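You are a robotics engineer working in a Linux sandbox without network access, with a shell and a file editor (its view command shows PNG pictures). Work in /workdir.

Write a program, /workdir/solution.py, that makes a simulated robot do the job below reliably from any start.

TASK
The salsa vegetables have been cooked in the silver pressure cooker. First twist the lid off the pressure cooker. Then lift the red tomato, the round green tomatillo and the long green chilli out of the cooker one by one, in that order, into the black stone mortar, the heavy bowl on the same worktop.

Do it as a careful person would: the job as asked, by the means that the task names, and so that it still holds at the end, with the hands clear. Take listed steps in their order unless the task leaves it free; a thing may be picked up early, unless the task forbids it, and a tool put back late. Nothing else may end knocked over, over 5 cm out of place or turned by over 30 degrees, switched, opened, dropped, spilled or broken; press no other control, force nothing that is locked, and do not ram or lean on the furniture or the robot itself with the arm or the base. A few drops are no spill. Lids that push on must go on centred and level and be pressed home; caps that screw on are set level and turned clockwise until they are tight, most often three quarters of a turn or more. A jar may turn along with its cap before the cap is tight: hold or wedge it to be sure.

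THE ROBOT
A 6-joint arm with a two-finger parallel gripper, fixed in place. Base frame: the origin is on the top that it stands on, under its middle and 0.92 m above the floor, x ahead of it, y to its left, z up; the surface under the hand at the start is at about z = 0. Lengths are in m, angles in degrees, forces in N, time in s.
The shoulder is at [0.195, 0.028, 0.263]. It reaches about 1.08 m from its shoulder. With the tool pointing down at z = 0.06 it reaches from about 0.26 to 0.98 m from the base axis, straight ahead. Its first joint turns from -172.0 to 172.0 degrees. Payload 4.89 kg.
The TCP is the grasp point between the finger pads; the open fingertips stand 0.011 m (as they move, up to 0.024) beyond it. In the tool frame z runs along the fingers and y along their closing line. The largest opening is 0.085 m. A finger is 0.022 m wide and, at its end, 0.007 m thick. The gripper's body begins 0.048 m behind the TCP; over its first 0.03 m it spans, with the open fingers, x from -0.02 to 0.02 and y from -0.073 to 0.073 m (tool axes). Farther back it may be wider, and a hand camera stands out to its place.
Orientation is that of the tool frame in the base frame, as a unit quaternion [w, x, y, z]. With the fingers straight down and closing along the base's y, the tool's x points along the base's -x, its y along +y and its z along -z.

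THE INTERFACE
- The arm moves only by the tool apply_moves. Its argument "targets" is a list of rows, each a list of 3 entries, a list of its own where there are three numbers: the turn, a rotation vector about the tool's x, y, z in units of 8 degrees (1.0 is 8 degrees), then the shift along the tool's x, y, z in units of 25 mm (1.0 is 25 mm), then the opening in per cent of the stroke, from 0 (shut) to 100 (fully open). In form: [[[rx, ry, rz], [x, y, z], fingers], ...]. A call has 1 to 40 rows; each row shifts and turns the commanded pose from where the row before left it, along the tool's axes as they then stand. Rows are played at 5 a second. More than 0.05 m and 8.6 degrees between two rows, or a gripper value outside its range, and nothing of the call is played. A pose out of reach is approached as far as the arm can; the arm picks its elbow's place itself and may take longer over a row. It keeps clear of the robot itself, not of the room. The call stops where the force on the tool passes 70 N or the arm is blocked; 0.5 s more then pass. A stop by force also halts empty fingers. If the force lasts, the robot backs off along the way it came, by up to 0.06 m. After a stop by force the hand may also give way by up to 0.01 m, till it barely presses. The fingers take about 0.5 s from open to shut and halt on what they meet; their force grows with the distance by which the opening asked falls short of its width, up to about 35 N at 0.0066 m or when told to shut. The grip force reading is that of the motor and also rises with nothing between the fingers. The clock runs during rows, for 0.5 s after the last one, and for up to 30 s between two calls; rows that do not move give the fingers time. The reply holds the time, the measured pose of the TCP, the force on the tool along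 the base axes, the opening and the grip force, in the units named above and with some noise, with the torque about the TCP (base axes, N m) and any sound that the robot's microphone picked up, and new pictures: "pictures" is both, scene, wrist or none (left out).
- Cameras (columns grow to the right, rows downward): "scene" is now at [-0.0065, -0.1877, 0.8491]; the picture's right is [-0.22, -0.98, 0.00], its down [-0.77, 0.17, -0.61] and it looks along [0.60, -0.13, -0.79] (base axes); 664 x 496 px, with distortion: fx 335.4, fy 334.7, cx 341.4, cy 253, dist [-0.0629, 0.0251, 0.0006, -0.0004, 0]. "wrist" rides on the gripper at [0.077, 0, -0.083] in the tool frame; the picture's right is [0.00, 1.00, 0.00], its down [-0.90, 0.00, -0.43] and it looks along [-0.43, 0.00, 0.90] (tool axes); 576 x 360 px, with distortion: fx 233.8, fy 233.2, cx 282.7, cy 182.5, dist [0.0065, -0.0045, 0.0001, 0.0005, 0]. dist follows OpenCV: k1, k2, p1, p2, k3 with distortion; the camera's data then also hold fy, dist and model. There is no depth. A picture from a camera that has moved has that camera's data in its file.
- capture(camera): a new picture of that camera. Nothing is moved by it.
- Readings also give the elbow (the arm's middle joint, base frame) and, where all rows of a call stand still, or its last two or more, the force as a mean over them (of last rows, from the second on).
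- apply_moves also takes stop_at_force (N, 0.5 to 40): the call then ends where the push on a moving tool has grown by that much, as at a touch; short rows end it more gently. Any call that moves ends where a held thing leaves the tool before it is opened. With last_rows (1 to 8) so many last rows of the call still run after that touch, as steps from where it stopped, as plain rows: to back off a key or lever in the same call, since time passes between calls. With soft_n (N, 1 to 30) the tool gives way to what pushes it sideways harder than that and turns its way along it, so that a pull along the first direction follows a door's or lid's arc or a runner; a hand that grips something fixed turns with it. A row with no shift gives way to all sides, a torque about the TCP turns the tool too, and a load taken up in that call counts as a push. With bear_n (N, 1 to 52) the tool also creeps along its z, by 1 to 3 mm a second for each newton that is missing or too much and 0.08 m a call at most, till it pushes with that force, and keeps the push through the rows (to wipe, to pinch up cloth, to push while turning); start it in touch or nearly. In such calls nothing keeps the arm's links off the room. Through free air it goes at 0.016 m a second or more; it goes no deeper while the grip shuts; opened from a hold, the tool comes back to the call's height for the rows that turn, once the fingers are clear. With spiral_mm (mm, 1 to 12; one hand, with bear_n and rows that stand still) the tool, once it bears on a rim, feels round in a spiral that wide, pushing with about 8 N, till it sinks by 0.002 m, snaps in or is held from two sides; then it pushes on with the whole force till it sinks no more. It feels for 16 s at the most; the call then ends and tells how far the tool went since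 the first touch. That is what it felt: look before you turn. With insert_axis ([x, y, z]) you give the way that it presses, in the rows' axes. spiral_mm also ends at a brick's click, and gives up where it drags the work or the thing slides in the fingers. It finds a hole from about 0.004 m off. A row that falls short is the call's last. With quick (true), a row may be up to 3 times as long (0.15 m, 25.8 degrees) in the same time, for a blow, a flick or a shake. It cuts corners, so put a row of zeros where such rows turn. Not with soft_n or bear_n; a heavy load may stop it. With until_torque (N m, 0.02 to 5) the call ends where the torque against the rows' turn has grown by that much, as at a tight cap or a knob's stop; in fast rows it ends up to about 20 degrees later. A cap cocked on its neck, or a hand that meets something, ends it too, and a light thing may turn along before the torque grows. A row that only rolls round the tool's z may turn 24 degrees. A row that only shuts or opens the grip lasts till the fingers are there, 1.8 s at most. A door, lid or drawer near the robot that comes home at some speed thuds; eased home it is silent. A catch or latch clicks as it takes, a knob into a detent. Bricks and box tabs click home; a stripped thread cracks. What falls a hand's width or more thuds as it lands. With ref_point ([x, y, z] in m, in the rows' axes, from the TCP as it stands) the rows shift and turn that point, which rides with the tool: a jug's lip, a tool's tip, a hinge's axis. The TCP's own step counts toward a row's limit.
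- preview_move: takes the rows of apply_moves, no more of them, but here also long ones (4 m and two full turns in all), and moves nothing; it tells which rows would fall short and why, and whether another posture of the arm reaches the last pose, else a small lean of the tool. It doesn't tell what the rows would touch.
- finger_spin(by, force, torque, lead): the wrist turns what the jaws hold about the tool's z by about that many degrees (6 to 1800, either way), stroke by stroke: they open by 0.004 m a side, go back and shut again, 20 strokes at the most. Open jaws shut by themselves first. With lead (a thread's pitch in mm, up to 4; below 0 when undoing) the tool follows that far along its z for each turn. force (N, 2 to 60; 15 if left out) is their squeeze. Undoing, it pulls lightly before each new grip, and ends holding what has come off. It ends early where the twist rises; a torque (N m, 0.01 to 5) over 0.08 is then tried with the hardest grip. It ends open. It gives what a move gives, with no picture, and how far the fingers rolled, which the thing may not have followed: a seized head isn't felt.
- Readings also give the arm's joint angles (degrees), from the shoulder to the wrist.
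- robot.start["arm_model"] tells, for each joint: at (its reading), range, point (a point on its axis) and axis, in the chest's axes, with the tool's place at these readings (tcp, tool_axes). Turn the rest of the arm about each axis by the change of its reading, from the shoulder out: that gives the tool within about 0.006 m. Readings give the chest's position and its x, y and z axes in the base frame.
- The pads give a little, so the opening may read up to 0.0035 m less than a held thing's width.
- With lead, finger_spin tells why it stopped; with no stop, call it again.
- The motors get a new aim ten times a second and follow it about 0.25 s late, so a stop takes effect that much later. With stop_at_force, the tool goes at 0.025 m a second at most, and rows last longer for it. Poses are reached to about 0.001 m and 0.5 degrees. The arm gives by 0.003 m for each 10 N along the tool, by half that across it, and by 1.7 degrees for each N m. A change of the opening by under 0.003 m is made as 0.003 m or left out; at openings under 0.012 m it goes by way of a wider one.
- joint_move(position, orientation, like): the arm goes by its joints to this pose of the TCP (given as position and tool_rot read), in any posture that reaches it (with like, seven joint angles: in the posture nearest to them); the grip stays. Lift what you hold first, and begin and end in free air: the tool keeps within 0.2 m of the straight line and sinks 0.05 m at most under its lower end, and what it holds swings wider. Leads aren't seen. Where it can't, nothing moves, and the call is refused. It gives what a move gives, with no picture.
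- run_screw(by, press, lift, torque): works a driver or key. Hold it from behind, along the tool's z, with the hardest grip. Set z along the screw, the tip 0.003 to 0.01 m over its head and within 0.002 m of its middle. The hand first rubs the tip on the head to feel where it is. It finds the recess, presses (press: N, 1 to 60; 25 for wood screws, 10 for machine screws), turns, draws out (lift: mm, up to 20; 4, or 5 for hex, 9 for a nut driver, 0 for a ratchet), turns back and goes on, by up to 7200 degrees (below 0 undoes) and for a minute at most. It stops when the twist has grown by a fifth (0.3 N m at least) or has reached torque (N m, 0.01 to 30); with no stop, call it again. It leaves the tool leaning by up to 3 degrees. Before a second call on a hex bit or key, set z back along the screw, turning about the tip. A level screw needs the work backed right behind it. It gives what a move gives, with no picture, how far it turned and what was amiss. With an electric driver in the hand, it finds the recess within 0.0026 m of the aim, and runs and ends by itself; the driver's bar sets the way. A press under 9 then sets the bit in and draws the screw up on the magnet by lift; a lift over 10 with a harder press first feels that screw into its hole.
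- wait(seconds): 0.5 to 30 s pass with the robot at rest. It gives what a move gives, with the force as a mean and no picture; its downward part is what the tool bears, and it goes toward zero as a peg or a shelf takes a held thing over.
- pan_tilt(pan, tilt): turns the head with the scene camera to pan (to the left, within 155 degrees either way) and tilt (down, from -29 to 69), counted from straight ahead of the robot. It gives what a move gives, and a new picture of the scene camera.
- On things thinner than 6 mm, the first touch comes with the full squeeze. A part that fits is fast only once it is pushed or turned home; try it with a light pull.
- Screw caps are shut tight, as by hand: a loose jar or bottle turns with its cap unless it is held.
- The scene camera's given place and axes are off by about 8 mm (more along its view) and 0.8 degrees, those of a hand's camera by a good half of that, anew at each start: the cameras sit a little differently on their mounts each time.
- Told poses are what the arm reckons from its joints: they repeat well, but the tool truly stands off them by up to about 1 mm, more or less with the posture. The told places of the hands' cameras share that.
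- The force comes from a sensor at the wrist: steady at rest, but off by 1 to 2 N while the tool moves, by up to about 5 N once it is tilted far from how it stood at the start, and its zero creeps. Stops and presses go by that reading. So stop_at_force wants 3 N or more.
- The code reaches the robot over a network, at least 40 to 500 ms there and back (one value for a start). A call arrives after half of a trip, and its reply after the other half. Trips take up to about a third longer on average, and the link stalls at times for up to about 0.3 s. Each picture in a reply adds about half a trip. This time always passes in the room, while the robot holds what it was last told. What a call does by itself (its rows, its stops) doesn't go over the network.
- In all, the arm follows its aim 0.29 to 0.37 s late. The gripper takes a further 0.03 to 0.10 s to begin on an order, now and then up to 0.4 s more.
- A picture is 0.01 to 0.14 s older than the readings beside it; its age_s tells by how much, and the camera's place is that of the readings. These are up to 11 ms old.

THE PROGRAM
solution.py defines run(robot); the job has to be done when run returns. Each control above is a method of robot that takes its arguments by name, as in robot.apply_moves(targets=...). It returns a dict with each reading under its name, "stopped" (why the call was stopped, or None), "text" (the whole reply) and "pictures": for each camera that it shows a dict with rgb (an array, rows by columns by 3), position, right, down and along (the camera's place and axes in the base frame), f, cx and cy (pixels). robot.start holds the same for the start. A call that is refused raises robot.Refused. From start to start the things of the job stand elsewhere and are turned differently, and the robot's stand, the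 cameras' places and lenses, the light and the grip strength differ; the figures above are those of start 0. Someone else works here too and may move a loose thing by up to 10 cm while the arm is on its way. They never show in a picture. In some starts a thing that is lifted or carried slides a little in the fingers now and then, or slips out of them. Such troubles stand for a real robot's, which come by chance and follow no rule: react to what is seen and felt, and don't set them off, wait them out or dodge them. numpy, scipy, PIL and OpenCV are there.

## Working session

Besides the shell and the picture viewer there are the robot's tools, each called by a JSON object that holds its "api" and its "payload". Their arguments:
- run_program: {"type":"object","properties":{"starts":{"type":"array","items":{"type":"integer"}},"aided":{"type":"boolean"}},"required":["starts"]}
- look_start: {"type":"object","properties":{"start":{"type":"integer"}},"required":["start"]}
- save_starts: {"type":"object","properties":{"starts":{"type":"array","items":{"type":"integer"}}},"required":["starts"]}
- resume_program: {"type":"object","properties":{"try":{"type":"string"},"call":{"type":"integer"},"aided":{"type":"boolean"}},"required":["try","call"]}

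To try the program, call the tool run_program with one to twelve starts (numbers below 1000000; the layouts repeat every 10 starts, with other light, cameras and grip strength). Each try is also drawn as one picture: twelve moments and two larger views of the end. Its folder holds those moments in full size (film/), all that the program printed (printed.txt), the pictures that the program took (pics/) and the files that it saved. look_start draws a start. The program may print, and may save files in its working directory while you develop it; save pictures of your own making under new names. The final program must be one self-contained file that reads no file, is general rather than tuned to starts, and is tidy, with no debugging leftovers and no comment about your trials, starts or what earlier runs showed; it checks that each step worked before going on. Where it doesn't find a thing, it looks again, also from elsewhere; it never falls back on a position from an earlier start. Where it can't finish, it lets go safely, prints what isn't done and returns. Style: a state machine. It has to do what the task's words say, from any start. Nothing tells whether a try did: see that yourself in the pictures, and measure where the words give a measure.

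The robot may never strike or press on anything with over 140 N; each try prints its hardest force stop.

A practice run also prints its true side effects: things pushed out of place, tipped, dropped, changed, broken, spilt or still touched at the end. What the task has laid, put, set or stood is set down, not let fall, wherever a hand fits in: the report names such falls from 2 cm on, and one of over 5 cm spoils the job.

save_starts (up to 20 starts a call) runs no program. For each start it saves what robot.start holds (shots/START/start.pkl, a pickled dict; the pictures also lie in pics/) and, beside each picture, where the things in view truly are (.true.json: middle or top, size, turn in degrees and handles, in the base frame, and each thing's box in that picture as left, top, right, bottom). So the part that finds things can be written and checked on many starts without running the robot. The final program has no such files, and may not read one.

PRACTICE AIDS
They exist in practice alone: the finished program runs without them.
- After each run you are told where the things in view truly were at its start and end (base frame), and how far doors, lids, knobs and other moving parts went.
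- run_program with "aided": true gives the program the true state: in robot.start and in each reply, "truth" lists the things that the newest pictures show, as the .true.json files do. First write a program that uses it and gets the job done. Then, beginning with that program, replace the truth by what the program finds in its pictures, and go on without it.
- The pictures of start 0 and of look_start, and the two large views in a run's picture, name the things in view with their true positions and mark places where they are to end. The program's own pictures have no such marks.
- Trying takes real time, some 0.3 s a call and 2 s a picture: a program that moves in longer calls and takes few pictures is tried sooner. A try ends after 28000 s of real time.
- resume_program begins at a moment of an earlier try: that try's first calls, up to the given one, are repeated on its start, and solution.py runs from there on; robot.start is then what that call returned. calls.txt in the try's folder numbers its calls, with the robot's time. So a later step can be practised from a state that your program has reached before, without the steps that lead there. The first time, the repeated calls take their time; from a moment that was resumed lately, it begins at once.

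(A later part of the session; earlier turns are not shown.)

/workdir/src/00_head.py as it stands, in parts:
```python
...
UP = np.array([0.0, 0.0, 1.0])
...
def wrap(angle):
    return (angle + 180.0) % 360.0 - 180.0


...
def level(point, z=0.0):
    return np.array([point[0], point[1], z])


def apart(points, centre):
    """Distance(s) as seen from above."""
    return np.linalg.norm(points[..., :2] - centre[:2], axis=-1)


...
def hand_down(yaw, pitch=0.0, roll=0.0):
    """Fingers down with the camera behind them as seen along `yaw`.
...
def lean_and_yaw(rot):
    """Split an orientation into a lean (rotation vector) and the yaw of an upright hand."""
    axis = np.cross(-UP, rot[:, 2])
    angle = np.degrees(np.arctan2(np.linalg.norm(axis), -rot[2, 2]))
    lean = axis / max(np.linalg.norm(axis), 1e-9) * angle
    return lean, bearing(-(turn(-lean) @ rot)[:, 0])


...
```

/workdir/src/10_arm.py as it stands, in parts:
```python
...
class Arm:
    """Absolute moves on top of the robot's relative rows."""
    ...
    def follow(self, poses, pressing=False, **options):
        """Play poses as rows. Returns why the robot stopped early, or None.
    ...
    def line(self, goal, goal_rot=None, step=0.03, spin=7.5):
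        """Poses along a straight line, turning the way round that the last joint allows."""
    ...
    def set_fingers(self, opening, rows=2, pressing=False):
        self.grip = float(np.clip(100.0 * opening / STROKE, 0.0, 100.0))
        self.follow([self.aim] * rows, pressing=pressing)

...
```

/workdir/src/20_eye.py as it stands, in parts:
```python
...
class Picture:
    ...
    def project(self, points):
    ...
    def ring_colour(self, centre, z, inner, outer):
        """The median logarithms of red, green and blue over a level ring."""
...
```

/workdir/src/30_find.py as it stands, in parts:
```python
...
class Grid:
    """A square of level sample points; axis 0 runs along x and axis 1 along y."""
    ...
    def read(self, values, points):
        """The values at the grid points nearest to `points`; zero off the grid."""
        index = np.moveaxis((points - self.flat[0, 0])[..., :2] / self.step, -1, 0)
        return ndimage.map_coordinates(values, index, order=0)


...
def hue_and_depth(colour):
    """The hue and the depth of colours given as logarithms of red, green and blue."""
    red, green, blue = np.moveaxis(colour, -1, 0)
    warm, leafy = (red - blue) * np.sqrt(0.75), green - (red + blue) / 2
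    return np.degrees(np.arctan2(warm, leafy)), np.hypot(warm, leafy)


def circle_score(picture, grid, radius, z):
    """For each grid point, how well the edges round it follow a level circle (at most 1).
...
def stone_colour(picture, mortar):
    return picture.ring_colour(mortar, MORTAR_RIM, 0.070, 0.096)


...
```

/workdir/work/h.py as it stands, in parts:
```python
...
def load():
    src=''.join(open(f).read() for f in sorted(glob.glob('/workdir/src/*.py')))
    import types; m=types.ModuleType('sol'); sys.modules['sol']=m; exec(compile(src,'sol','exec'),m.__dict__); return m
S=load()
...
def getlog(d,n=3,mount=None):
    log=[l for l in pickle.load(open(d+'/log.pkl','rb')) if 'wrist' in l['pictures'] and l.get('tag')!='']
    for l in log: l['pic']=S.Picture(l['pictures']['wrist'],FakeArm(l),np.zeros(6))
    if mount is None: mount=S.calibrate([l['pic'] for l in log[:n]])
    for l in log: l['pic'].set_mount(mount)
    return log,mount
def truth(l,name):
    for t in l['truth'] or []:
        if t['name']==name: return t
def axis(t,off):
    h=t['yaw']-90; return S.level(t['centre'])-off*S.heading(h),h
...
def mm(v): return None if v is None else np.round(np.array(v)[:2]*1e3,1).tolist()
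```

```bash
cd /workdir && cat > work/t10.py <<'EOF'
import sys,re,glob
for name in ('tomato','tomatillo','chilli'):
  for d in sorted(glob.glob('/workdir/runs/024_start?'))+sorted(glob.glob('/workdir/runs/025_start*'),key=lambda x:int(x.split('start')[1])):
    ts=[float(l.split()[1]) for l in open(d+'/calls.txt') if l[0].isdigit()]
    L=open(d+'/printed.txt').read().split('\n')
    idx=[i for i,l in enumerate(L) if "plan_grasp ('%s'"%name in l][-1]
    j=idx+1;n=0
    while 'grip' not in L[j]:
        if 'feel' in L[j]: t0=float(L[j].split()[2])
        n+='STOP' in L[j]; j+=1
    t1=float(L[j].split()[2]); tt=[t for t in ts if t0-0.05<=t<=t1+0.05]
    cmd={'tomato':74,'tomatillo':48,'chilli':26}[name]-3.2*(len(tt)-2)
    print(d[-7:],name,n,[round(b-a,1) for a,b in zip(tt,tt[1:])],'cmd %.1f'%cmd,L[j].split()[-2:])
EOF
python work/t10.py
```

```text
_start0 tomato 2 [1.7, 1.8, 2.0, 2.0] cmd 64.4 ['0.0661', '7.3']
_start1 tomato 0 [1.2, 0.9, 1.1, 1.6] cmd 64.4 ['0.0673', '9.2']
_start2 tomato 0 [1.3, 0.9, 1.0, 0.9] cmd 64.4 ['0.0675', '8.4']
_start3 tomato 0 [1.4, 1.1, 1.2, 1.2] cmd 64.4 ['0.0676', '8.6']
_start4 tomato 0 [1.6, 1.7, 1.3] cmd 67.6 ['0.068', '7.1']
_start5 tomato 0 [1.4, 1.7, 1.0, 1.7, 1.2] cmd 61.2 ['0.067', '13.5']
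_start6 tomato 0 [1.5, 1.6, 1.2, 1.4] cmd 64.4 ['0.0675', '8.9']
_start7 tomato 0 [1.5, 1.2, 1.3, 1.1] cmd 64.4 ['0.0677', '7.6']
_start8 tomato 0 [1.5, 1.2, 1.2, 1.3] cmd 64.4 ['0.0675', '8.0']
_start9 tomato 3 [1.4, 1.0, 1.6, 1.4, 1.9, 1.1] cmd 58.0 ['0.0592', '10.9']
start10 tomato 1 [1.3, 1.7, 1.4, 1.2] cmd 64.4 ['0.066', '8.0']
start11 tomato 2 [1.5, 1.0, 1.7, 1.9, 1.9] cmd 61.2 ['0.064', '8.1']
start12 tomato 0 [1.4, 1.7, 1.2, 1.2] cmd 64.4 ['0.0673', '9.2']
start13 tomato 0 [1.6, 1.8, 1.3, 1.2] cmd 64.4 ['0.0672', '10.6']
start14 tomato 0 [1.4, 1.7, 1.3, 1.2] cmd 64.4 ['0.0675', '8.4']
start15 tomato 0 [1.3, 1.6, 0.8, 0.9] cmd 64.4 ['0.0676', '9.8']
_start0 tomatillo 0 [1.7, 1.8, 1.3, 2.1] cmd 38.4 ['0.042', '11.1']
_start1 tomatillo 1 [1.2, 0.9, 1.8, 1.5] cmd 38.4 ['0.042', '10.5']
_start2 tomatillo 0 [1.2, 0.9, 1.5, 1.0] cmd 38.4 ['0.0433', '10.6']
_start3 tomatillo 0 [1.4, 1.0, 1.8, 1.4] cmd 38.4 ['0.0424', '9.8']
_start4 tomatillo 1 [1.5, 1.1, 1.6, 2.1] cmd 38.4 ['0.0413', '10.8']
_start5 tomatillo 0 [1.4, 1.2, 1.7, 1.1] cmd 38.4 ['0.0428', '11.5']
_start6 tomatillo 0 [1.4, 1.0, 1.2, 1.2] cmd 38.4 ['0.0429', '13.5']
_start7 tomatillo 0 [1.6, 1.1, 1.1, 1.4] cmd 38.4 ['0.0425', '11.4']
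_start8 tomatillo 0 [1.5, 1.2, 1.1, 1.4] cmd 38.4 ['0.0429', '10.2']
_start9 tomatillo 0 [1.4, 1.6, 1.6, 1.7] cmd 38.4 ['0.0415', '12.2']
start10 tomatillo 1 [1.3, 1.7, 1.5, 1.0] cmd 38.4 ['0.0424', '15.7']
start11 tomatillo 0 [1.7, 1.7, 1.7, 1.9] cmd 38.4 ['0.0424', '12.2']
start12 tomatillo 0 [1.4, 1.7, 1.0, 1.0] cmd 38.4 ['0.0425', '13.5']
start13 tomatillo 0 [1.5, 1.1, 2.1, 1.3] cmd 38.4 ['0.0417', '11.8']
start14 tomatillo 0 [1.4, 1.0, 1.1, 1.2] cmd 38.4 ['0.0428', '12.6']
start15 tomatillo 0 [1.2, 0.9, 1.1, 1.1] cmd 38.4 ['0.0428', '11.0']
_start0 chilli 0 [1.7, 1.9, 1.5] cmd 19.6 ['0.0224', '11.2']
_start1 chilli 0 [1.3, 1.5, 0.8] cmd 19.6 ['0.0224', '11.8']
_start2 chilli 1 [1.3, 1.5, 0.9] cmd 19.6 ['0.0226', '7.2']
_start3 chilli 0 [1.5, 1.7, 1.2] cmd 19.6 ['0.0224', '9.7']
_start4 chilli 0 [1.5, 1.7, 2.0] cmd 19.6 ['0.022', '9.7']
_start5 chilli 0 [1.4, 1.7, 1.2] cmd 19.6 ['0.0223', '7.9']
_start6 chilli 0 [1.4, 1.8, 0.9] cmd 19.6 ['0.0224', '9.4']
_start7 chilli 0 [1.6, 1.8, 1.3] cmd 19.6 ['0.0223', '9.0']
_start8 chilli 0 [1.5, 1.2, 1.7] cmd 19.6 ['0.0222', '7.4']
_start9 chilli 0 [1.3, 1.6, 1.8] cmd 19.6 ['0.0225', '11.0']
start10 chilli 0 [1.4, 1.7, 1.8] cmd 19.6 ['0.0224', '8.8']
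start11 chilli 1 [1.5, 1.6, 1.9] cmd 19.6 ['0.0224', '8.6']
start12 chilli 0 [1.4, 1.6, 1.2] cmd 19.6 ['0.0224', '9.6']
start13 chilli 0 [1.5, 1.2, 1.3] cmd 19.6 ['0.0224', '10.1']
start14 chilli 1 [1.4, 1.6, 1.2] cmd 19.6 ['0.0224', '7.9']
start15 chilli 0 [1.3, 1.5, 1.1] cmd 19.6 ['0.0224', '8.3']
```

```bash
cd /workdir && cat > work/exp_grip.py <<'EOF'


def run(robot):
    arm=Arm(robot)
    t=[arm.reading['clock']]
    def show(tag):
        r=arm.reading
        p=robot.capture(camera='wrist'); off=None
        for x in p.get('truth') or []:
            if x['name']=='plum tomato': off=np.round((np.array(x['centre'])-arm.position)@arm.rot*1e3,1).tolist(),x['yaw'],x['tilt']
        print(tag,'%.1f'%(r['clock']-t[0]),r['position'][2],r['ft_force'],'w',r['width'],'g',r['grip_force'],(r['stopped'] or '')[:40],off); t[0]=r['clock']
    arm.set_fingers(0.0692,rows=1); show('69.2')
    arm.follow(arm.line(arm.aim[0]+0.03*UP,step=0.006)); show('up')
    arm.follow(arm.line(level(arm.aim[0],0.26),step=0.02)); show('up')
    p=arm.aim[0]
    arm.follow(arm.line([0.6,-0.3,0.26],hand_down(10.),step=0.02,spin=6)); show('over')
    arm.follow(arm.line(p,hand_down(10.),step=0.02,spin=6)); show('back')
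    for i in range(3):
        arm.reading=robot.wait(seconds=8); show('wait')
EOF
cat src/00_head.py src/10_arm.py work/exp_grip.py > solution.py
```

```text
(no output)
```

{"api": "resume_program", "payload": {"try": "025_start9", "call": 67, "aided": true}}

```text
start 9: the program ran to its end; ended at 195 s after 16 calls; force stops 0; side effects: none; picture: runs/040_start9/film.png
truly, at the start (base frame, m): pressure cooker middle [0.534, -0.491, 0.075], turned 45.0 degrees; lava stone mortar middle [0.796, 0.107, 0.05], turned -42.0 degrees; pressure cooker lid middle [0.53, -0.488, 0.178], turned 45.0 degrees
truly, at the end (base frame, m): pressure cooker middle [0.532, -0.491, 0.075], turned 42.0 degrees; plum tomato middle [0.534, -0.396, 0.029], turned 147.0 degrees; lava stone mortar middle [0.796, 0.107, 0.05], turned -42.0 degrees; tomatillo middle [0.431, -0.469, 0.027], turned 149.0 degrees; jalapeno chilli middle [0.504, -0.491, 0.016], turned 37.0 degrees; pressure cooker lid middle [0.537, -0.201, 0.028], turned 55.0 degrees
69.2 1.2 0.0284 [0.7, 0.4, 1.3] w 0.07 g 1.6  ([-3.5, -0.1, -1.0], 42.0, 2)
up 2.1 0.0575 [0.0, -0.1, -0.9] w 0.07 g 1.9  ([-3.3, -0.0, -1.0], 42.0, 2)
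up 3.2 0.2603 [0.4, 0.0, -1.3] w 0.07 g 1.6  ([-2.9, 0.0, -0.2], 42.0, 2)
over 5.6 0.2595 [0.3, 0.5, 0.6] w 0.0693 g 0.1 stopped in row 24: the held thing left t ([-58.3, 4.2, 225.3], 146.0, 125)
back 4.7 0.2594 [0.7, 0.2, 0.8] w 0.0693 g 0.1  ([-80.6, -7.5, 230.4], 147.0, 136)
wait 8.9 0.2595 [0.5, 0.3, 0.4] w 0.0693 g 0.0  ([-81.2, -7.3, 230.3], 147.0, 136)
wait 9.0 0.2594 [0.7, 0.1, 0.3] w 0.0693 g 0.0  ([-81.2, -7.3, 230.2], 147.0, 136)
wait 8.9 0.2594 [0.8, 0.2, 0.7] w 0.0693 g 0.1  ([-81.2, -7.3, 230.2], 147.0, 136)
```

```bash
cd /workdir && cat > work/exp_grip.py <<'EOF'


def run(robot):
    arm=Arm(robot)
    t=[arm.reading['clock']]
    def show(tag):
        r=arm.reading
        p=robot.capture(camera='wrist'); off=None
        for x in p.get('truth') or []:
            if x['name']=='plum tomato': off=np.round((np.array(x['centre'])-arm.position)@arm.rot*1e3,1).tolist(),round(wrap(x['yaw']-lean_and_yaw(arm.rot)[1])),x['tilt']
        print(tag,'%.1f'%(r['clock']-t[0]),r['position'][2],r['ft_force'],'w',r['width'],'g',r['grip_force'],(r['stopped'] or '')[:40],off); t[0]=r['clock']
    arm.set_fingers(0.0692,rows=1); show('69.2')
    arm.follow(arm.line(arm.aim[0]+0.03*UP,step=0.006)); show('up')
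    arm.follow(arm.line(level(arm.aim[0],0.26),step=0.02)); show('up')
    p=arm.aim[0]
    l=arm.line([0.6,-0.3,0.26],hand_down(10.),step=0.02,spin=6)
    for i in range(0,len(l),4):
        arm.follow(l[i:i+4]); show('over')
    arm.follow(arm.line(p,hand_down(10.),step=0.02,spin=6)); show('back')
    for i in range(3):
        arm.reading=robot.wait(seconds=8); show('wait')
EOF
cat src/00_head.py src/10_arm.py work/exp_grip.py > solution.py
```

```text
(no output)
```

{"api": "resume_program", "payload": {"try": "025_start9", "call": 67, "aided": true}}

```text
start 9: the program ran to its end; ended at 207 s after 36 calls; force stops 0; side effects: plum tomato is still touched; picture: runs/041_start9/film.png
truly, at the start (base frame, m): pressure cooker middle [0.534, -0.491, 0.075], turned 45.0 degrees; lava stone mortar middle [0.796, 0.107, 0.05], turned -42.0 degrees; pressure cooker lid middle [0.53, -0.488, 0.178], turned 45.0 degrees
truly, at the end (base frame, m): pressure cooker middle [0.532, -0.491, 0.075], turned 42.0 degrees; plum tomato middle [0.457, -0.404, 0.261], turned -85.0 degrees; lava stone mortar middle [0.796, 0.107, 0.05], turned -42.0 degrees; tomatillo middle [0.486, -0.438, 0.026], turned 42.0 degrees; jalapeno chilli middle [0.514, -0.469, 0.019], turned 42.0 degrees; pressure cooker lid middle [0.537, -0.201, 0.028], turned 55.0 degrees
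truly, parts that move: tortilla press lid turns from 0 (shut) to 112 (open) degrees: 112 at the start, 112 to 112 on the way, 112 at the end
69.2 1.2 0.0284 [0.7, 0.4, 1.3] w 0.07 g 1.6  ([-3.5, -0.1, -1.0], -94, 2)
up 2.1 0.0575 [0.0, -0.1, -0.9] w 0.07 g 1.9  ([-3.3, -0.0, -1.0], -94, 2)
up 3.2 0.2603 [0.4, 0.0, -1.3] w 0.07 g 1.6  ([-2.9, 0.0, -0.2], -94, 2)
over 1.9 0.2599 [-0.1, -0.1, -0.6] w 0.07 g 1.7  ([-3.6, 0.4, -0.7], -95, 3)
over 1.8 0.2598 [0.1, -0.5, -0.6] w 0.07 g 1.9  ([-3.9, 0.4, -1.0], -95, 6)
over 1.9 0.2596 [0.4, -0.3, -0.6] w 0.07 g 1.4  ([-3.8, 0.1, -0.4], -95, 9)
over 1.8 0.2595 [0.4, 0.0, -0.5] w 0.07 g 1.0  ([-3.4, -0.4, -0.6], -95, 12)
over 1.9 0.2592 [0.2, -0.1, -0.5] w 0.07 g 1.5  ([-3.6, 0.4, -1.1], -95, 14)
over 1.9 0.2593 [0.3, 0.4, -0.7] w 0.07 g 1.0  ([-3.1, 0.4, -0.9], -95, 14)
over 1.8 0.2593 [-0.1, -0.2, -0.2] w 0.07 g 1.5  ([-4.0, 0.4, -0.9], -96, 14)
over 1.9 0.2604 [0.3, -0.2, 0.0] w 0.07 g 1.2  ([-3.2, -0.1, -0.7], -96, 14)
over 1.8 0.2604 [0.0, -0.3, -0.5] w 0.07 g 1.3  ([-3.0, 0.4, -0.7], -95, 13)
over 1.9 0.26 [0.9, -0.4, -0.5] w 0.07 g 1.7  ([-3.3, 0.6, -1.0], -95, 11)
over 1.2 0.26 [0.2, 0.0, -0.4] w 0.07 g 0.6  ([-3.7, 0.1, -1.0], -95, 11)
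back 2.9 0.2601 [0.9, -0.1, -0.7] w 0.07 g 0.7  ([-3.5, 0.0, -0.9], -95, 11)
wait 8.9 0.26 [0.8, 0.0, -0.6] w 0.07 g 1.7  ([-3.1, -0.1, -1.0], -95, 11)
wait 8.9 0.26 [0.8, -0.1, -0.9] w 0.07 g 1.5  ([-3.1, -0.1, -1.0], -95, 11)
wait 8.9 0.26 [0.9, 0.2, -0.7] w 0.07 g 1.4  ([-3.1, -0.1, -1.0], -95, 11)
```

```bash
cd /workdir && cat > work/exp_grip.py <<'EOF'


def run(robot):
    arm=Arm(robot)
    t=[arm.reading['clock']]
    def show(tag):
        r=arm.reading
        p=robot.capture(camera='wrist'); off=None
        for x in p.get('truth') or []:
            if x['name']=='plum tomato': off=np.round((np.array(x['centre'])-arm.position)@arm.rot*1e3,1).tolist(),round(wrap(x['yaw']-lean_and_yaw(arm.rot)[1])),x['tilt']
        print(tag,'%.1f'%(r['clock']-t[0]),r['position'][2],r['ft_force'],'w',r['width'],'g',r['grip_force'],(r['stopped'] or '')[:40],off); t[0]=r['clock']
    arm.set_fingers(0.074,rows=1)
    arm.set_fingers(0.0678,rows=1); show('67.8')
    if arm.squeeze<2:
        w=arm.width
        arm.set_fingers(w+0.004,rows=1)
        arm.set_fingers(w-0.0022,rows=1); show('again')
    g=arm.aim
    for k in range(3):
        arm.follow(arm.line(arm.aim[0]+0.03*UP,step=0.006)); show('up')
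        arm.follow(arm.line(level(arm.aim[0],0.26),step=0.02)); show('up')
        p=arm.aim[0]
        arm.follow(arm.line([0.6,-0.3,0.26],hand_down(10.),step=0.02,spin=6)); show('over')
        arm.follow(arm.line([0.75,0.1,0.26],hand_down(10.),step=0.02,spin=6)); show('over')
        arm.follow(arm.line(p,g[1],step=0.02,spin=6)); show('back')
        if arm.squeeze<0.5: break
        arm.follow(arm.line(g[0]+0.003*UP,step=0.01)); show('down')
EOF
cat src/00_head.py src/10_arm.py work/exp_grip.py > solution.py
```

```text
(no output)
```

{"api": "resume_program", "payload": {"try": "025_start9", "call": 67, "aided": true}}

```text
start 9: the program ran to its end; ended at 220 s after 29 calls; force stops 0; side effects: none; picture: runs/042_start9/film.png
truly, at the start (base frame, m): pressure cooker middle [0.534, -0.491, 0.075], turned 45.0 degrees; lava stone mortar middle [0.796, 0.107, 0.05], turned -42.0 degrees; pressure cooker lid middle [0.53, -0.488, 0.178], turned 45.0 degrees
truly, at the end (base frame, m): pressure cooker middle [0.532, -0.491, 0.075], turned 42.0 degrees; plum tomato middle [0.527, 0.152, 0.023], turned -65.0 degrees; tomatillo middle [0.486, -0.438, 0.026], turned 42.0 degrees; jalapeno chilli middle [0.514, -0.469, 0.019], turned 42.0 degrees; pressure cooker lid middle [0.537, -0.201, 0.028], turned 55.0 degrees
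truly, parts that move: tortilla press lid turns from 0 (shut) to 112 (open) degrees: 112 at the start, 112 to 112 on the way, 112 at the end
67.8 2.2 0.0287 [0.8, 0.2, 1.9] w 0.0685 g 4.4  ([-3.3, -0.1, 0.3], -94, 0)
up 2.0 0.0582 [1.0, 0.0, -1.0] w 0.0685 g 4.5  ([-2.8, 0.2, 0.7], -94, 0)
up 3.3 0.2605 [0.7, -0.4, -0.9] w 0.0685 g 4.2  ([-2.5, 0.1, -0.1], -94, 0)
over 10.0 0.2594 [0.2, -0.3, -0.8] w 0.0685 g 4.4  ([-3.2, 0.0, 0.4], -95, 10)
over 5.4 0.2591 [0.4, -0.4, -0.6] w 0.0685 g 4.4  ([-3.6, -0.2, 0.1], -95, 10)
back 10.1 0.2599 [0.8, -0.2, -1.4] w 0.0685 g 4.5  ([-3.4, -0.4, 0.5], -94, 0)
down 5.6 0.0318 [-0.2, 0.0, 1.4] w 0.0685 g 4.4  ([-1.9, -0.4, 2.2], -97, 3)
up 2.1 0.0613 [0.4, 0.3, -0.4] w 0.0685 g 3.4  ([-1.5, -0.1, 2.6], -97, 3)
up 3.0 0.2603 [0.3, 0.3, -1.4] w 0.0685 g 3.7  ([-2.0, 0.1, 2.7], -97, 3)
over 10.0 0.2602 [0.4, 0.1, -0.5] w 0.068 g 2.5  ([-0.4, 0.4, 5.2], -101, 14)
over 5.3 0.2591 [0.2, 0.8, 0.3] w 0.0668 g 0.0 stopped in row 22: the held thing left t None
back 10.1 0.2602 [1.1, 0.6, 0.2] w 0.0668 g 0.1  ([-282.3, -437.4, 316.1], 159, 136)
```

{"api": "resume_program", "payload": {"try": "025_start12", "call": 56, "aided": true}}

```text
start 12: the program ran to its end; ended at 245 s after 45 calls; force stops 0; side effects: plum tomato is still touched; picture: runs/043_start12/film.png
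truly, at the start (base frame, m): pressure cooker middle [0.569, -0.527, 0.075], turned 45.0 degrees; lava stone mortar middle [0.838, 0.073, 0.05], turned -43.0 degrees
truly, at the end (base frame, m): pressure cooker middle [0.567, -0.525, 0.075], turned 41.0 degrees; plum tomato middle [0.49, -0.434, 0.031], turned 40.0 degrees; lava stone mortar middle [0.838, 0.073, 0.05], turned -43.0 degrees; tomatillo middle [0.522, -0.472, 0.026], turned 41.0 degrees; jalapeno chilli middle [0.549, -0.503, 0.019], turned 41.0 degrees; pressure cooker lid middle [0.611, -0.188, 0.028], turned 85.0 degrees; tongs middle [0.777, -0.091, 0.015], turned 135.0 degrees
truly, parts that move: tortilla press lid turns from 0 (shut) to 112 (open) degrees: 112 at the start, 112 to 112 on the way, 112 at the end
67.8 2.6 0.0283 [0.0, 0.3, 1.8] w 0.0694 g 2.9  ([-1.2, -0.1, -0.5], -94, 0)
up 2.0 0.0581 [0.2, -0.3, -1.0] w 0.0694 g 2.3  ([-1.2, -0.8, -0.7], -94, 0)
up 3.1 0.2601 [0.2, -0.1, -1.3] w 0.0694 g 2.9  ([-1.1, 0.2, -0.7], -94, 0)
over 10.3 0.2605 [0.1, -0.5, -0.6] w 0.0694 g 2.7  ([-2.5, 0.2, -0.5], -94, 11)
over 5.4 0.259 [0.0, -0.7, -1.0] w 0.0694 g 2.9  ([-1.6, 0.4, -1.0], -94, 10)
back 10.1 0.2598 [0.6, 0.0, -1.0] w 0.0694 g 3.1  ([-1.5, 0.2, -1.0], -94, 1)
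down 5.6 0.0306 [-0.1, 0.1, -1.2] w 0.0694 g 3.0  ([-1.3, -0.4, -0.1], -93, 1)
up 2.0 0.0608 [0.2, 0.1, -1.2] w 0.0694 g 2.9  ([-0.9, -0.6, -1.0], -93, 1)
up 3.0 0.2603 [0.1, 0.0, -1.5] w 0.0694 g 2.7  ([-1.2, 0.2, -0.5], -94, 1)
over 10.1 0.26 [0.2, -0.7, -1.1] w 0.0694 g 2.4  ([-2.0, 0.2, -1.0], -94, 11)
over 5.4 0.259 [0.1, -0.4, -0.9] w 0.0694 g 3.4  ([-1.4, -0.0, -1.0], -94, 10)
back 10.2 0.2602 [0.3, 0.2, -1.2] w 0.0694 g 2.6  ([-1.3, 0.1, -0.6], -94, 1)
down 5.6 0.0304 [0.4, 0.1, -0.8] w 0.0694 g 3.0  ([-1.3, -0.4, -0.4], -94, 1)
up 1.9 0.0603 [0.6, 0.1, -1.7] w 0.0694 g 3.0  ([-0.9, -0.6, -1.5], -94, 1)
up 3.0 0.2607 [0.7, -0.3, -1.9] w 0.0694 g 2.9  ([-1.6, -0.3, -0.0], -94, 1)
over 10.2 0.2602 [1.1, -1.0, -1.3] w 0.0694 g 2.7  ([-1.9, 0.1, -0.8], -94, 11)
over 5.4 0.2587 [0.5, -0.6, -1.0] w 0.0694 g 2.6  ([-1.7, 0.7, -0.3], -94, 11)
back 10.1 0.2595 [0.8, 0.2, -0.9] w 0.0694 g 3.5  ([-1.8, -0.0, -0.2], -94, 0)
down 5.6 0.0299 [0.4, -0.2, -1.0] w 0.0694 g 3.0  ([-1.0, -0.2, -0.9], -94, 0)
```

```bash
cd /workdir/work && cat > t11.py <<'EOF'
from h import *
for d in sorted(glob.glob('/workdir/runs/024_start?'))+sorted(glob.glob('/workdir/runs/025_start*'),key=lambda x:int(x.split('start')[1])):
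    log,m=getlog(d,mount=pickle.load(open(d+'/mount.pkl','rb')))
    rows={}
    for l in log:
        if l['tag'] not in('survey','deliver','check_mortar'): continue
        t=truth(l,'lava stone mortar')
        if t is None: continue
        c=S.level(t['centre']); p=l['pic']
        px=p.project(c+0.1*S.UP)
        if not(30<px[0]<546 and 30<px[1]<330): continue
        g=S.Grid(c,0.125,0.0025); sc=S.circle_score(p,g,S.MORTAR_RADIUS,S.MORTAR_RIM-0.005)[S.apart(g.flat,c)<0.008].max()
        stone=S.stone_colour(p,c); around=p.ring_colour(c,S.MORTAR_RIM,0.115,0.170)
        rows.setdefault(l['tag'],[]).append((sc,around.mean()-stone.mean(),S.hue_and_depth(stone)[1],S.hue_and_depth(stone)[0],S.hue_and_depth(around-stone)[1]))
    print(d[-7:],end=' ')
    for k,v in rows.items():
        v=np.array(v); print('| %s n%d sc %.2f dark %.2f depth %.2f-%.2f hue %.0f rel %.2f'%(k[:3],len(v),v[:,0].min(),v[:,1].min(),v[:,2].min(),v[:,2].max(),np.median(v[:,3]),v[:,4].min()),end=' ')
    print()
EOF
python t11.py
```

```text
_start0 | sur n3 sc 0.63 dark 0.34 depth 0.12-0.14 hue 70 rel 0.36 | del n3 sc 0.42 dark 0.28 depth 0.19-0.34 hue 63 rel 0.34 | che n3 sc 0.61 dark 0.32 depth 0.12-0.13 hue 76 rel 0.39 
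_start1 | sur n3 sc 0.60 dark 0.37 depth 0.08-0.10 hue 71 rel 0.36 | del n3 sc 0.46 dark 0.25 depth 0.15-0.18 hue 66 rel 0.36 | che n3 sc 0.62 dark 0.37 depth 0.09-0.10 hue 74 rel 0.36 
_start2 | sur n3 sc 0.59 dark 0.37 depth 0.06-0.07 hue 59 rel 0.32 | del n3 sc 0.43 dark 0.28 depth 0.11-0.12 hue 63 rel 0.27 | che n3 sc 0.57 dark 0.35 depth 0.06-0.06 hue 63 rel 0.36 
_start3 | sur n3 sc 0.59 dark 0.38 depth 0.09-0.11 hue 47 rel 0.28 | del n3 sc 0.42 dark 0.26 depth 0.11-0.14 hue 50 rel 0.31 | che n3 sc 0.56 dark 0.35 depth 0.08-0.09 hue 43 rel 0.40 
_start4 | sur n3 sc 0.66 dark 0.38 depth 0.14-0.15 hue 68 rel 0.37 | che n13 sc 0.61 dark 0.37 depth 0.14-0.16 hue 72 rel 0.38 | del n3 sc 0.43 dark 0.30 depth 0.19-0.25 hue 71 rel 0.35 
_start5 | sur n3 sc 0.53 dark 0.40 depth 0.03-0.05 hue 22 rel 0.31 | del n3 sc 0.45 dark 0.31 depth 0.09-0.10 hue 52 rel 0.33 | che n3 sc 0.59 dark 0.37 depth 0.05-0.05 hue 50 rel 0.38 
_start6 | sur n3 sc 0.52 dark 0.39 depth 0.14-0.14 hue 71 rel 0.27 | del n3 sc 0.44 dark 0.26 depth 0.19-0.24 hue 68 rel 0.36 | che n3 sc 0.59 dark 0.33 depth 0.13-0.14 hue 74 rel 0.45 
_start7 | sur n3 sc 0.44 dark 0.37 depth 0.21-0.23 hue 74 rel 0.31 | del n3 sc 0.43 dark 0.31 depth 0.24-0.35 hue 71 rel 0.33 | che n3 sc 0.62 dark 0.31 depth 0.20-0.22 hue 78 rel 0.41 
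_start8 | sur n3 sc 0.64 dark 0.33 depth 0.15-0.17 hue 82 rel 0.30 | del n3 sc 0.48 dark 0.16 depth 0.16-0.26 hue 74 rel 0.46 | che n3 sc 0.59 dark 0.30 depth 0.14-0.15 hue 83 rel 0.44 
_start9 | sur n3 sc 0.63 dark 0.38 depth 0.12-0.13 hue 65 rel 0.31 | del n3 sc 0.44 dark 0.31 depth 0.11-0.18 hue 68 rel 0.30 | che n3 sc 0.60 dark 0.36 depth 0.12-0.13 hue 69 rel 0.38 
start10 | sur n3 sc 0.59 dark 0.37 depth 0.06-0.08 hue 29 rel 0.28 | del n3 sc 0.37 dark 0.28 depth 0.12-0.24 hue 46 rel 0.33 | che n3 sc 0.57 dark 0.31 depth 0.05-0.06 hue 29 rel 0.41 
start11 | sur n3 sc 0.58 dark 0.41 depth 0.14-0.18 hue 74 rel 0.36 | del n3 sc 0.45 dark 0.25 depth 0.20-0.22 hue 70 rel 0.37 | che n3 sc 0.61 dark 0.40 depth 0.16-0.17 hue 75 rel 0.37 
start12 | sur n3 sc 0.57 dark 0.42 depth 0.19-0.21 hue 77 rel 0.32 | del n3 sc 0.42 dark 0.33 depth 0.25-0.28 hue 75 rel 0.27 | che n3 sc 0.60 dark 0.41 depth 0.19-0.19 hue 82 rel 0.37 
start13 | sur n3 sc 0.66 dark 0.33 depth 0.06-0.08 hue 33 rel 0.32 | del n3 sc 0.45 dark 0.23 depth 0.08-0.11 hue 34 rel 0.35 | che n3 sc 0.58 dark 0.31 depth 0.05-0.05 hue 17 rel 0.42 
start14 | sur n3 sc 0.65 dark 0.38 depth 0.08-0.09 hue 54 rel 0.31 | del n3 sc 0.40 dark 0.31 depth 0.15-0.21 hue 55 rel 0.33 | che n3 sc 0.60 dark 0.36 depth 0.09-0.10 hue 55 rel 0.36 
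start15 | sur n3 sc 0.53 dark 0.40 depth 0.30-0.32 hue 80 rel 0.27 | del n90 sc 0.37 dark 0.32 depth 0.31-0.43 hue 73 rel 0.29 | che n9 sc 0.54 dark 0.38 depth 0.31-0.33 hue 81 rel 0.27 
```

```bash
cd /workdir/work && cat > t12.py <<'EOF'
from h import *
from scipy import ndimage
from multiprocessing import Pool
def one(d):
    log,m=getlog(d,mount=pickle.load(open(d+'/mount.pkl','rb'))); out=[]; last={}
    seen={}
    for i,l in enumerate(log):
        for t in l['truth'] or []: last[t['name']]=t
        seen[l['tag']]=seen.get(l['tag'],0)+1
        if seen[l['tag']]>8: continue
        p=l['pic']; g=S.Grid(p.at,0.55,0.0025)
        for kind,(r,z) in dict(mortar=(S.MORTAR_RADIUS,S.MORTAR_RIM-0.005),lid=(S.LID_RADIUS,S.LID_EDGE),pot=(S.POT_RADIUS-0.0025,S.POT_RIM)).items():
            sc=S.circle_score(p,g,r,z); pk=(sc==ndimage.maximum_filter(sc,25))&(sc>0.22)
            for c,s in zip(g.flat[pk],sc[pk]):
                if kind=='mortar':
                    a=S.stone_colour(p,c); f=(p.ring_colour(c,S.MORTAR_RIM,0.115,0.170).mean()-a.mean(),S.hue_and_depth(a)[1])
                elif kind=='lid':
                    a=p.ring_colour(c,S.LID_EDGE+0.015,0.035,0.09); f=(a.mean()-p.ring_colour(c,S.KNOB_TOP-0.008,0,0.009).mean(),S.hue_and_depth(a)[1])
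                else:
                    f=(0,S.hue_and_depth(p.ring_colour(c,S.POT_RIM,0.03,0.09))[1])
                near='?'
                if 'lava stone mortar' in last and S.apart(c,np.array(last['lava stone mortar']['centre']))<0.02: near='mortar'
                if 'pressure cooker' in last and S.apart(c,S.axis(last['pressure cooker'],0.0725)[0])<0.02:
                    near='open' if l['tag'] in('fetch','deliver','check_mortar') or ('pressure cooker lid' in last and last['pressure cooker lid']['centre'][2]<0.15) else 'shut'
                out.append((kind,near,d[-7:],i,l['tag'],round(float(s),2),round(float(f[0]),2),round(float(f[1]),2),mm(c)))
    return out
ds=sorted(glob.glob('/workdir/runs/024_start?'))+sorted(glob.glob('/workdir/runs/025_start*'))
res=sum(Pool(4).map(one,ds),[]); pickle.dump(res,open('peaks.pkl','wb'))
EOF
nproc; time python t12.py; cat > t13.py <<'EOF'
import pickle,numpy as np
res=pickle.load(open('peaks.pkl','rb'))
for kind in('mortar','lid','pot'):
    for near in('mortar','shut','open','?'):
        v=[r for r in res if r[0]==kind and r[1]==near]
        if not v: continue
        a=np.array([r[5:8] for r in v]); print(kind,near,len(v),[np.nanpercentile(a[:,k],[0,5,50,95,100]).round(2).tolist() for k in range(3)])
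print()
for r in sorted([r for r in res if r[0]=='mortar' and r[1]!='mortar' and r[6]>0.05 and r[7]<0.7],key=lambda r:-r[5])[:25]: print(r)
print()
for r in sorted([r for r in res if r[0]=='lid' and r[1]!='shut' and r[6]>0.3 and r[7]<0.7],key=lambda r:-r[5])[:15]: print(r)
print()
for r in sorted([r for r in res if r[0]=='pot' and r[1]!='open' and r[7]<0.9],key=lambda r:-r[5])[:15]: print(r)
EOF
python t13.py
```

```text
2multiprocessing.pool.RemoteTraceback: 
"""
Traceback (most recent call last):
  File "/workdir/work/t12.py", line 23, in one
    if 'pressure cooker' in last and S.apart(c,S.axis(last['pressure cooker'],0.0725)[0])<0.02:
                                               ^^^^^^
AttributeError: module 'sol' has no attribute 'axis'
"""

The above exception was the direct cause of the following exception:

Traceback (most recent call last):
  File "/workdir/work/t12.py", line 28, in <module>
    res=sum(Pool(4).map(one,ds),[]); pickle.dump(res,open('peaks.pkl','wb'))
            ~~~~~~~~~~~^^^^^^^^
AttributeError: module 'sol' has no attribute 'axis'

real	0m2.431s
user	0m3.500s
sys	0m1.069s
Traceback (most recent call last):
  File "/workdir/work/t13.py", line 2, in <module>
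    res=pickle.load(open('peaks.pkl','rb'))
                    ~~~~^^^^^^^^^^^^^^^^^^
FileNotFoundError: [Errno 2] No such file or directory: 'peaks.pkl'
```

```bash
cd /workdir/work && sed -i 's/S.axis(last/axis(last/; s/Pool(4)/Pool(2)/' t12.py && time python t12.py && python t13.py
```

```text
mortar mortar 181 [[0.23, 0.4, 0.59, 0.7, 0.74], [0.19, 0.27, 0.35, 0.43, 0.65], [0.03, 0.05, 0.14, 0.3, 0.4]]
mortar shut 6 [[0.54, 0.54, 0.55, 0.56, 0.56], [0.69, 0.84, 1.32, 1.37, 1.38], [0.11, 0.14, 0.31, 0.35, 0.36]]
mortar open 33 [[0.51, 0.53, 0.56, 0.58, 0.69], [0.49, 0.68, 1.3, 1.42, 1.43], [0.1, 0.11, 0.2, 0.36, 0.49]]
mortar ? 1499 [[0.22, 0.22, 0.25, 0.41, 0.59], [-1.21, -0.43, 0.03, 0.7, 1.35], [0.02, 0.06, 0.43, 1.04, 1.84]]
lid mortar 11 [[0.22, 0.22, 0.25, 0.3, 0.31], [-0.12, -0.11, -0.07, 0.01, 0.01], [0.08, 0.09, 0.19, 0.34, 0.36]]
lid shut 136 [[0.24, 0.27, 0.43, 0.58, 0.62], [-0.19, 0.11, 1.05, 1.14, 1.18], [0.03, 0.05, 0.1, 0.22, 0.27]]
lid open 61 [[0.29, 0.29, 0.33, 0.38, 0.39], [-0.28, -0.25, -0.14, 0.68, 0.71], [0.04, 0.07, 0.12, 0.24, 0.3]]
lid ? 682 [[0.22, 0.22, 0.24, 0.3, 0.4], [-0.76, -0.24, 0.03, 0.91, 1.4], [0.02, 0.07, 0.4, 0.92, 1.77]]
pot mortar 20 [[0.24, 0.24, 0.33, 0.36, 0.37], [0.0, 0.0, 0.0, 0.0, 0.0], [0.05, 0.05, 0.11, 0.2, 0.25]]
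pot shut 54 [[0.24, 0.26, 0.36, 0.78, 0.81], [0.0, 0.0, 0.0, 0.0, 0.0], [0.03, 0.04, 0.08, 0.19, 0.24]]
pot open 61 [[0.71, 0.72, 0.8, 0.82, 0.85], [0.0, 0.0, 0.0, 0.0, 0.0], [0.05, 0.06, 0.12, 0.24, 0.31]]
pot ? 697 [[0.22, 0.22, 0.24, 0.34, 0.44], [0.0, 0.0, 0.0, 0.0, 0.0], [0.02, 0.06, 0.43, 1.2, 1.83]]

('mortar', 'open', 'start15', 110, 'check_mortar', 0.69, 0.49, 0.26, [456.2, -396.2])
('mortar', '?', '_start4', 16, 'fetch', 0.59, 0.66, 0.12, [540.8, -404.8])
('mortar', 'open', '_start0', 16, 'fetch', 0.58, 1.34, 0.11, [479.9, -457.8])
('mortar', 'open', 'start10', 13, 'fetch', 0.58, 1.35, 0.17, [481.6, -453.4])
('mortar', 'open', 'start10', 16, 'fetch', 0.58, 1.3, 0.1, [483.3, -451.6])
('mortar', 'open', 'start12', 10, 'fetch', 0.58, 1.3, 0.32, [516.2, -487.4])
('mortar', '?', '_start4', 9, 'inspect_cooker', 0.58, 0.64, 0.12, [542.5, -403.5])
('mortar', 'open', '_start4', 10, 'fetch', 0.58, 0.67, 0.13, [539.9, -403.7])
('mortar', '?', '_start4', 19, 'fetch', 0.58, 0.63, 0.14, [541.1, -403.9])
('mortar', 'open', 'start10', 10, 'fetch', 0.57, 1.33, 0.2, [482.9, -453.1])
('mortar', 'open', 'start11', 9, 'inspect_cooker', 0.57, 1.24, 0.33, [509.0, -492.9])
('mortar', 'open', 'start13', 16, 'fetch', 0.57, 1.38, 0.11, [482.0, -452.2])
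('mortar', '?', 'start15', 10, 'fetch', 0.57, 1.33, 0.48, [440.7, -429.2])
('mortar', '?', 'start15', 15, 'fetch', 0.57, 1.33, 0.39, [440.7, -429.1])
('mortar', '?', 'start15', 20, 'fetch', 0.57, 1.29, 0.28, [441.3, -429.9])
('mortar', 'open', '_start4', 13, 'fetch', 0.57, 0.68, 0.11, [540.1, -403.7])
('mortar', 'open', '_start0', 10, 'fetch', 0.56, 1.32, 0.24, [480.2, -458.4])
('mortar', '?', '_start0', 13, 'fetch', 0.56, 1.32, 0.2, [479.9, -459.3])
('mortar', 'shut', 'start10', 9, 'inspect_cooker', 0.56, 1.35, 0.22, [478.9, -450.9])
('mortar', 'open', 'start11', 10, 'fetch', 0.56, 1.25, 0.35, [508.4, -493.6])
('mortar', 'open', 'start11', 13, 'fetch', 0.56, 1.26, 0.26, [508.4, -493.2])
('mortar', 'shut', 'start12', 9, 'inspect_cooker', 0.56, 1.3, 0.31, [513.6, -485.6])
('mortar', 'open', 'start12', 13, 'fetch', 0.56, 1.29, 0.26, [512.8, -486.6])
('mortar', 'open', 'start12', 16, 'fetch', 0.56, 1.3, 0.15, [512.1, -487.2])
('mortar', 'open', 'start13', 13, 'fetch', 0.56, 1.42, 0.2, [482.1, -452.6])

('lid', '?', 'start15', 108, 'check_mortar', 0.33, 0.7, 0.46, [747.6, 112.9])
('lid', '?', '_start7', 2, 'survey', 0.33, 0.35, 0.28, [755.0, 103.3])
('lid', '?', '_start9', 5, 'inspect_cooker', 0.33, 0.46, 0.4, [1164.3, 292.6])
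('lid', '?', 'start13', 2, 'survey', 0.32, 0.41, 0.15, [762.5, 99.6])
('lid', '?', 'start15', 2, 'survey', 0.32, 0.73, 0.34, [748.9, 112.0])
('lid', 'open', '_start4', 10, 'fetch', 0.32, 0.68, 0.12, [507.4, -388.7])
('lid', 'open', '_start4', 13, 'fetch', 0.32, 0.69, 0.12, [507.6, -388.7])
('lid', 'open', '_start4', 16, 'fetch', 0.32, 0.71, 0.11, [508.3, -387.3])
('lid', 'open', '_start4', 19, 'fetch', 0.32, 0.68, 0.11, [508.6, -388.9])
('lid', '?', '_start9', 2, 'survey', 0.32, 0.65, 0.18, [794.3, 79.8])
('lid', '?', 'start15', 107, 'check_mortar', 0.31, 0.96, 0.47, [766.8, 113.6])
('lid', 'open', '_start4', 9, 'inspect_cooker', 0.31, 0.69, 0.11, [507.5, -388.5])
('lid', '?', '_start5', 2, 'survey', 0.31, 0.72, 0.09, [750.2, 112.8])
('lid', '?', '_start9', 6, 'inspect_cooker', 0.31, 0.67, 0.18, [787.3, 74.8])
('lid', '?', '_start0', 15, 'check_mortar', 0.3, 1.11, 0.32, [801.9, 90.4])

('pot', 'shut', '_start0', 9, 'inspect_cooker', 0.81, 0.0, 0.12, [481.5, -435.0])
('pot', 'shut', '_start7', 9, 'inspect_cooker', 0.8, 0.0, 0.23, [482.7, -437.8])
('pot', 'shut', '_start3', 9, 'inspect_cooker', 0.79, 0.0, 0.13, [484.4, -432.1])
('pot', 'shut', '_start8', 9, 'inspect_cooker', 0.78, 0.0, 0.22, [517.3, -472.0])
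('pot', 'shut', 'start10', 9, 'inspect_cooker', 0.77, 0.0, 0.06, [486.4, -430.9])
('pot', 'shut', 'start12', 9, 'inspect_cooker', 0.76, 0.0, 0.18, [518.6, -465.6])
('pot', 'shut', '_start6', 9, 'inspect_cooker', 0.75, 0.0, 0.16, [447.1, -400.8])
('pot', 'shut', '_start3', 7, 'find_lid_room', 0.4, 0.0, 0.08, [478.5, -451.8])
('pot', 'shut', '_start4', 7, 'find_lid_room', 0.4, 0.0, 0.05, [513.6, -413.8])
('pot', 'shut', '_start8', 7, 'find_lid_room', 0.4, 0.0, 0.05, [509.2, -490.1])
('pot', 'shut', '_start2', 7, 'find_lid_room', 0.39, 0.0, 0.05, [515.8, -492.1])
('pot', 'shut', 'start15', 7, 'find_lid_room', 0.39, 0.0, 0.13, [436.5, -425.5])
('pot', '?', 'start15', 107, 'check_mortar', 0.39, 0.0, 0.48, [749.3, 121.1])
('pot', '?', '_start4', 3, 'survey', 0.39, 0.0, 0.11, [800.7, 145.6])
('pot', 'shut', '_start6', 7, 'find_lid_room', 0.39, 0.0, 0.06, [444.4, -416.0])
real	0m27.073s
user	0m46.416s
sys	0m6.225s
```

```bash
cd /workdir/work && cat > t13.py <<'EOF'
import pickle,numpy as np
res=pickle.load(open('peaks.pkl','rb'))
pot={};mor={}
for r in res:
    if r[1] in('open','shut'): pot[r[2]]=np.array(r[8])
    if r[1]=='mortar': mor[r[2]]=np.array(r[8])
far=lambda r,d:np.linalg.norm(np.array(r[8])-d[r[2]])>170
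print('false mortar')
for r in sorted([r for r in res if r[0]=='mortar' and far(r,pot) and far(r,mor) and r[6]>0.05 and r[7]<0.8],key=lambda r:-r[5])[:12]: print(r)
print('near mortar but off')
for r in sorted([r for r in res if r[0]=='mortar' and r[1]=='?' and not far(r,mor) and r[6]>0.05 and r[7]<0.8],key=lambda r:-r[5])[:6]: print(r)
print('false lid')
for r in sorted([r for r in res if r[0]=='lid' and far(r,pot) and far(r,mor) and r[6]>0.3 and r[7]<0.8],key=lambda r:-r[5])[:12]: print(r)
print('near pot but off')
for r in sorted([r for r in res if r[0]=='lid' and r[1]=='?' and not far(r,pot) and r[6]>0.3 and r[7]<0.8],key=lambda r:-r[5])[:6]: print(r)
print('true lid best per picture')
best={}
for r in res:
    if r[0]=='lid' and r[1]=='shut' and r[3]<9 and r[5]>best.get(r[2:4],(0,)*6)[5]: best[r[2:4]]=r
for tag in('survey','inspect_cooker','find_lid_room'):
    a=np.array([r[5:8] for r in best.values() if r[4]==tag]); print(tag,len(a),[np.nanpercentile(a[:,k],[0,5,25,50,100]).round(2).tolist() for k in range(3)])
for r in sorted(best.values(),key=lambda r:r[6])[:8]: print(r)
print('true mortar best')
best={}
for r in res:
    if r[0]=='mortar' and r[1]=='mortar' and r[5]>best.get(r[2:4],(0,)*6)[5]: best[r[2:4]]=r
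for tag in('survey','deliver','check_mortar'):
    a=np.array([r[5:8] for r in best.values() if r[4]==tag]); print(tag,len(a),[np.nanpercentile(a[:,k],[0,5,25,50,100]).round(2).tolist() for k in range(3)])
EOF
python t13.py
```

```text
false mortar
('mortar', '?', '_start1', 2, 'survey', 0.42, 0.08, 0.56, [539.0, 541.6])
('mortar', '?', 'start12', 2, 'survey', 0.41, 0.06, 0.72, [524.0, 529.4])
('mortar', '?', 'start15', 108, 'check_mortar', 0.39, 0.27, 0.55, [1162.6, 382.9])
('mortar', '?', '_start9', 5, 'inspect_cooker', 0.38, 0.23, 0.41, [1204.3, 317.6])
('mortar', '?', '_start5', 5, 'inspect_cooker', 0.37, 0.26, 0.31, [1173.7, 366.2])
('mortar', '?', '_start1', 3, 'survey', 0.35, 1.18, 0.61, [278.1, -535.3])
('mortar', '?', '_start2', 3, 'survey', 0.35, 0.94, 0.42, [277.3, -530.6])
('mortar', '?', 'start15', 10, 'fetch', 0.32, 0.11, 0.74, [625.7, -179.2])
('mortar', '?', 'start15', 15, 'fetch', 0.32, 0.07, 0.69, [625.7, -156.6])
('mortar', '?', 'start15', 20, 'fetch', 0.32, 0.07, 0.68, [626.3, -157.4])
('mortar', '?', '_start6', 2, 'survey', 0.32, 0.13, 0.42, [1154.7, 392.3])
('mortar', '?', '_start8', 3, 'survey', 0.32, 0.99, 0.58, [275.6, -530.0])
near mortar but off
('mortar', '?', 'start15', 108, 'check_mortar', 0.4, 0.36, 0.45, [785.1, 102.9])
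('mortar', '?', '_start3', 18, 'check_mortar', 0.38, 0.41, 0.32, [752.8, 92.3])
('mortar', '?', 'start15', 105, 'check_mortar', 0.38, 0.38, 0.54, [798.3, 103.1])
('mortar', '?', 'start10', 18, 'check_mortar', 0.37, 0.38, 0.27, [751.1, 92.0])
('mortar', '?', 'start15', 106, 'check_mortar', 0.37, 0.39, 0.57, [798.0, 102.2])
('mortar', '?', 'start15', 109, 'check_mortar', 0.37, 0.4, 0.57, [798.0, 101.5])
false lid
('lid', '?', '_start9', 5, 'inspect_cooker', 0.33, 0.46, 0.4, [1164.3, 292.6])
('lid', '?', '_start4', 25, 'fetch', 0.28, 0.31, 0.51, [624.5, -233.0])
('lid', '?', '_start4', 17, 'check_mortar', 0.27, 0.59, 0.39, [1082.1, 246.5])
('lid', '?', '_start5', 6, 'inspect_cooker', 0.27, 0.44, 0.31, [1139.6, 358.3])
('lid', '?', 'start12', 12, 'check_mortar', 0.26, 0.69, 0.45, [1093.3, 175.9])
('lid', '?', 'start13', 7, 'find_lid_room', 0.26, 1.09, 0.33, [625.0, -546.4])
('lid', '?', '_start4', 2, 'survey', 0.26, 0.62, 0.32, [1053.8, 242.6])
('lid', '?', '_start4', 11, 'check_mortar', 0.26, 0.67, 0.39, [1084.2, 247.7])
('lid', '?', '_start4', 14, 'check_mortar', 0.26, 0.64, 0.41, [1083.1, 249.1])
('lid', '?', '_start4', 20, 'check_mortar', 0.26, 0.61, 0.4, [1083.2, 248.7])
('lid', '?', '_start5', 5, 'inspect_cooker', 0.26, 0.37, 0.33, [1121.2, 353.7])
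('lid', '?', 'start11', 0, 'survey', 0.25, 0.31, 0.53, [653.1, -253.2])
near pot but off
('lid', '?', '_start4', 7, 'find_lid_room', 0.24, 0.8, 0.41, [648.6, -506.3])
true lid best per picture
survey 48 [[0.24, 0.27, 0.28, 0.47, 0.58], [0.11, 0.16, 0.6, 0.92, 1.15], [0.03, 0.04, 0.06, 0.08, 0.26]]
inspect_cooker 59 [[0.36, 0.36, 0.39, 0.42, 0.53], [1.01, 1.03, 1.06, 1.08, 1.18], [0.05, 0.07, 0.08, 0.11, 0.27]]
find_lid_room 14 [[0.5, 0.53, 0.56, 0.57, 0.62], [0.29, 0.3, 0.32, 0.55, 0.89], [0.04, 0.05, 0.05, 0.07, 0.15]]
('lid', 'shut', '_start0', 0, 'survey', 0.52, 1.02, 0.1, [479.4, -437.3])
('lid', 'shut', '_start0', 1, 'survey', 0.28, nan, 0.06, [478.7, -435.5])
('lid', 'shut', 'start13', 3, 'survey', 0.53, 0.4, 0.11, [484.6, -435.5])
('lid', 'shut', 'start10', 3, 'survey', 0.48, 0.45, 0.11, [484.9, -435.4])
('lid', 'shut', '_start0', 3, 'survey', 0.5, 0.46, 0.05, [483.7, -437.8])
('lid', 'shut', '_start1', 7, 'find_lid_room', 0.5, 0.46, 0.04, [515.3, -472.7])
('lid', 'shut', '_start3', 3, 'survey', 0.55, 0.47, 0.08, [484.2, -436.1])
('lid', 'shut', '_start3', 7, 'find_lid_room', 0.6, 0.53, 0.07, [483.5, -434.3])
true mortar best
survey 48 [[0.45, 0.53, 0.63, 0.65, 0.74], [0.33, 0.33, 0.37, 0.38, 0.65], [0.04, 0.05, 0.07, 0.12, 0.28]]
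deliver 53 [[0.37, 0.4, 0.42, 0.44, 0.6], [0.19, 0.25, 0.29, 0.31, 0.38], [0.08, 0.1, 0.14, 0.19, 0.4]]
check_mortar 57 [[0.57, 0.57, 0.59, 0.6, 0.63], [0.3, 0.31, 0.33, 0.36, 0.42], [0.04, 0.05, 0.08, 0.14, 0.31]]
```

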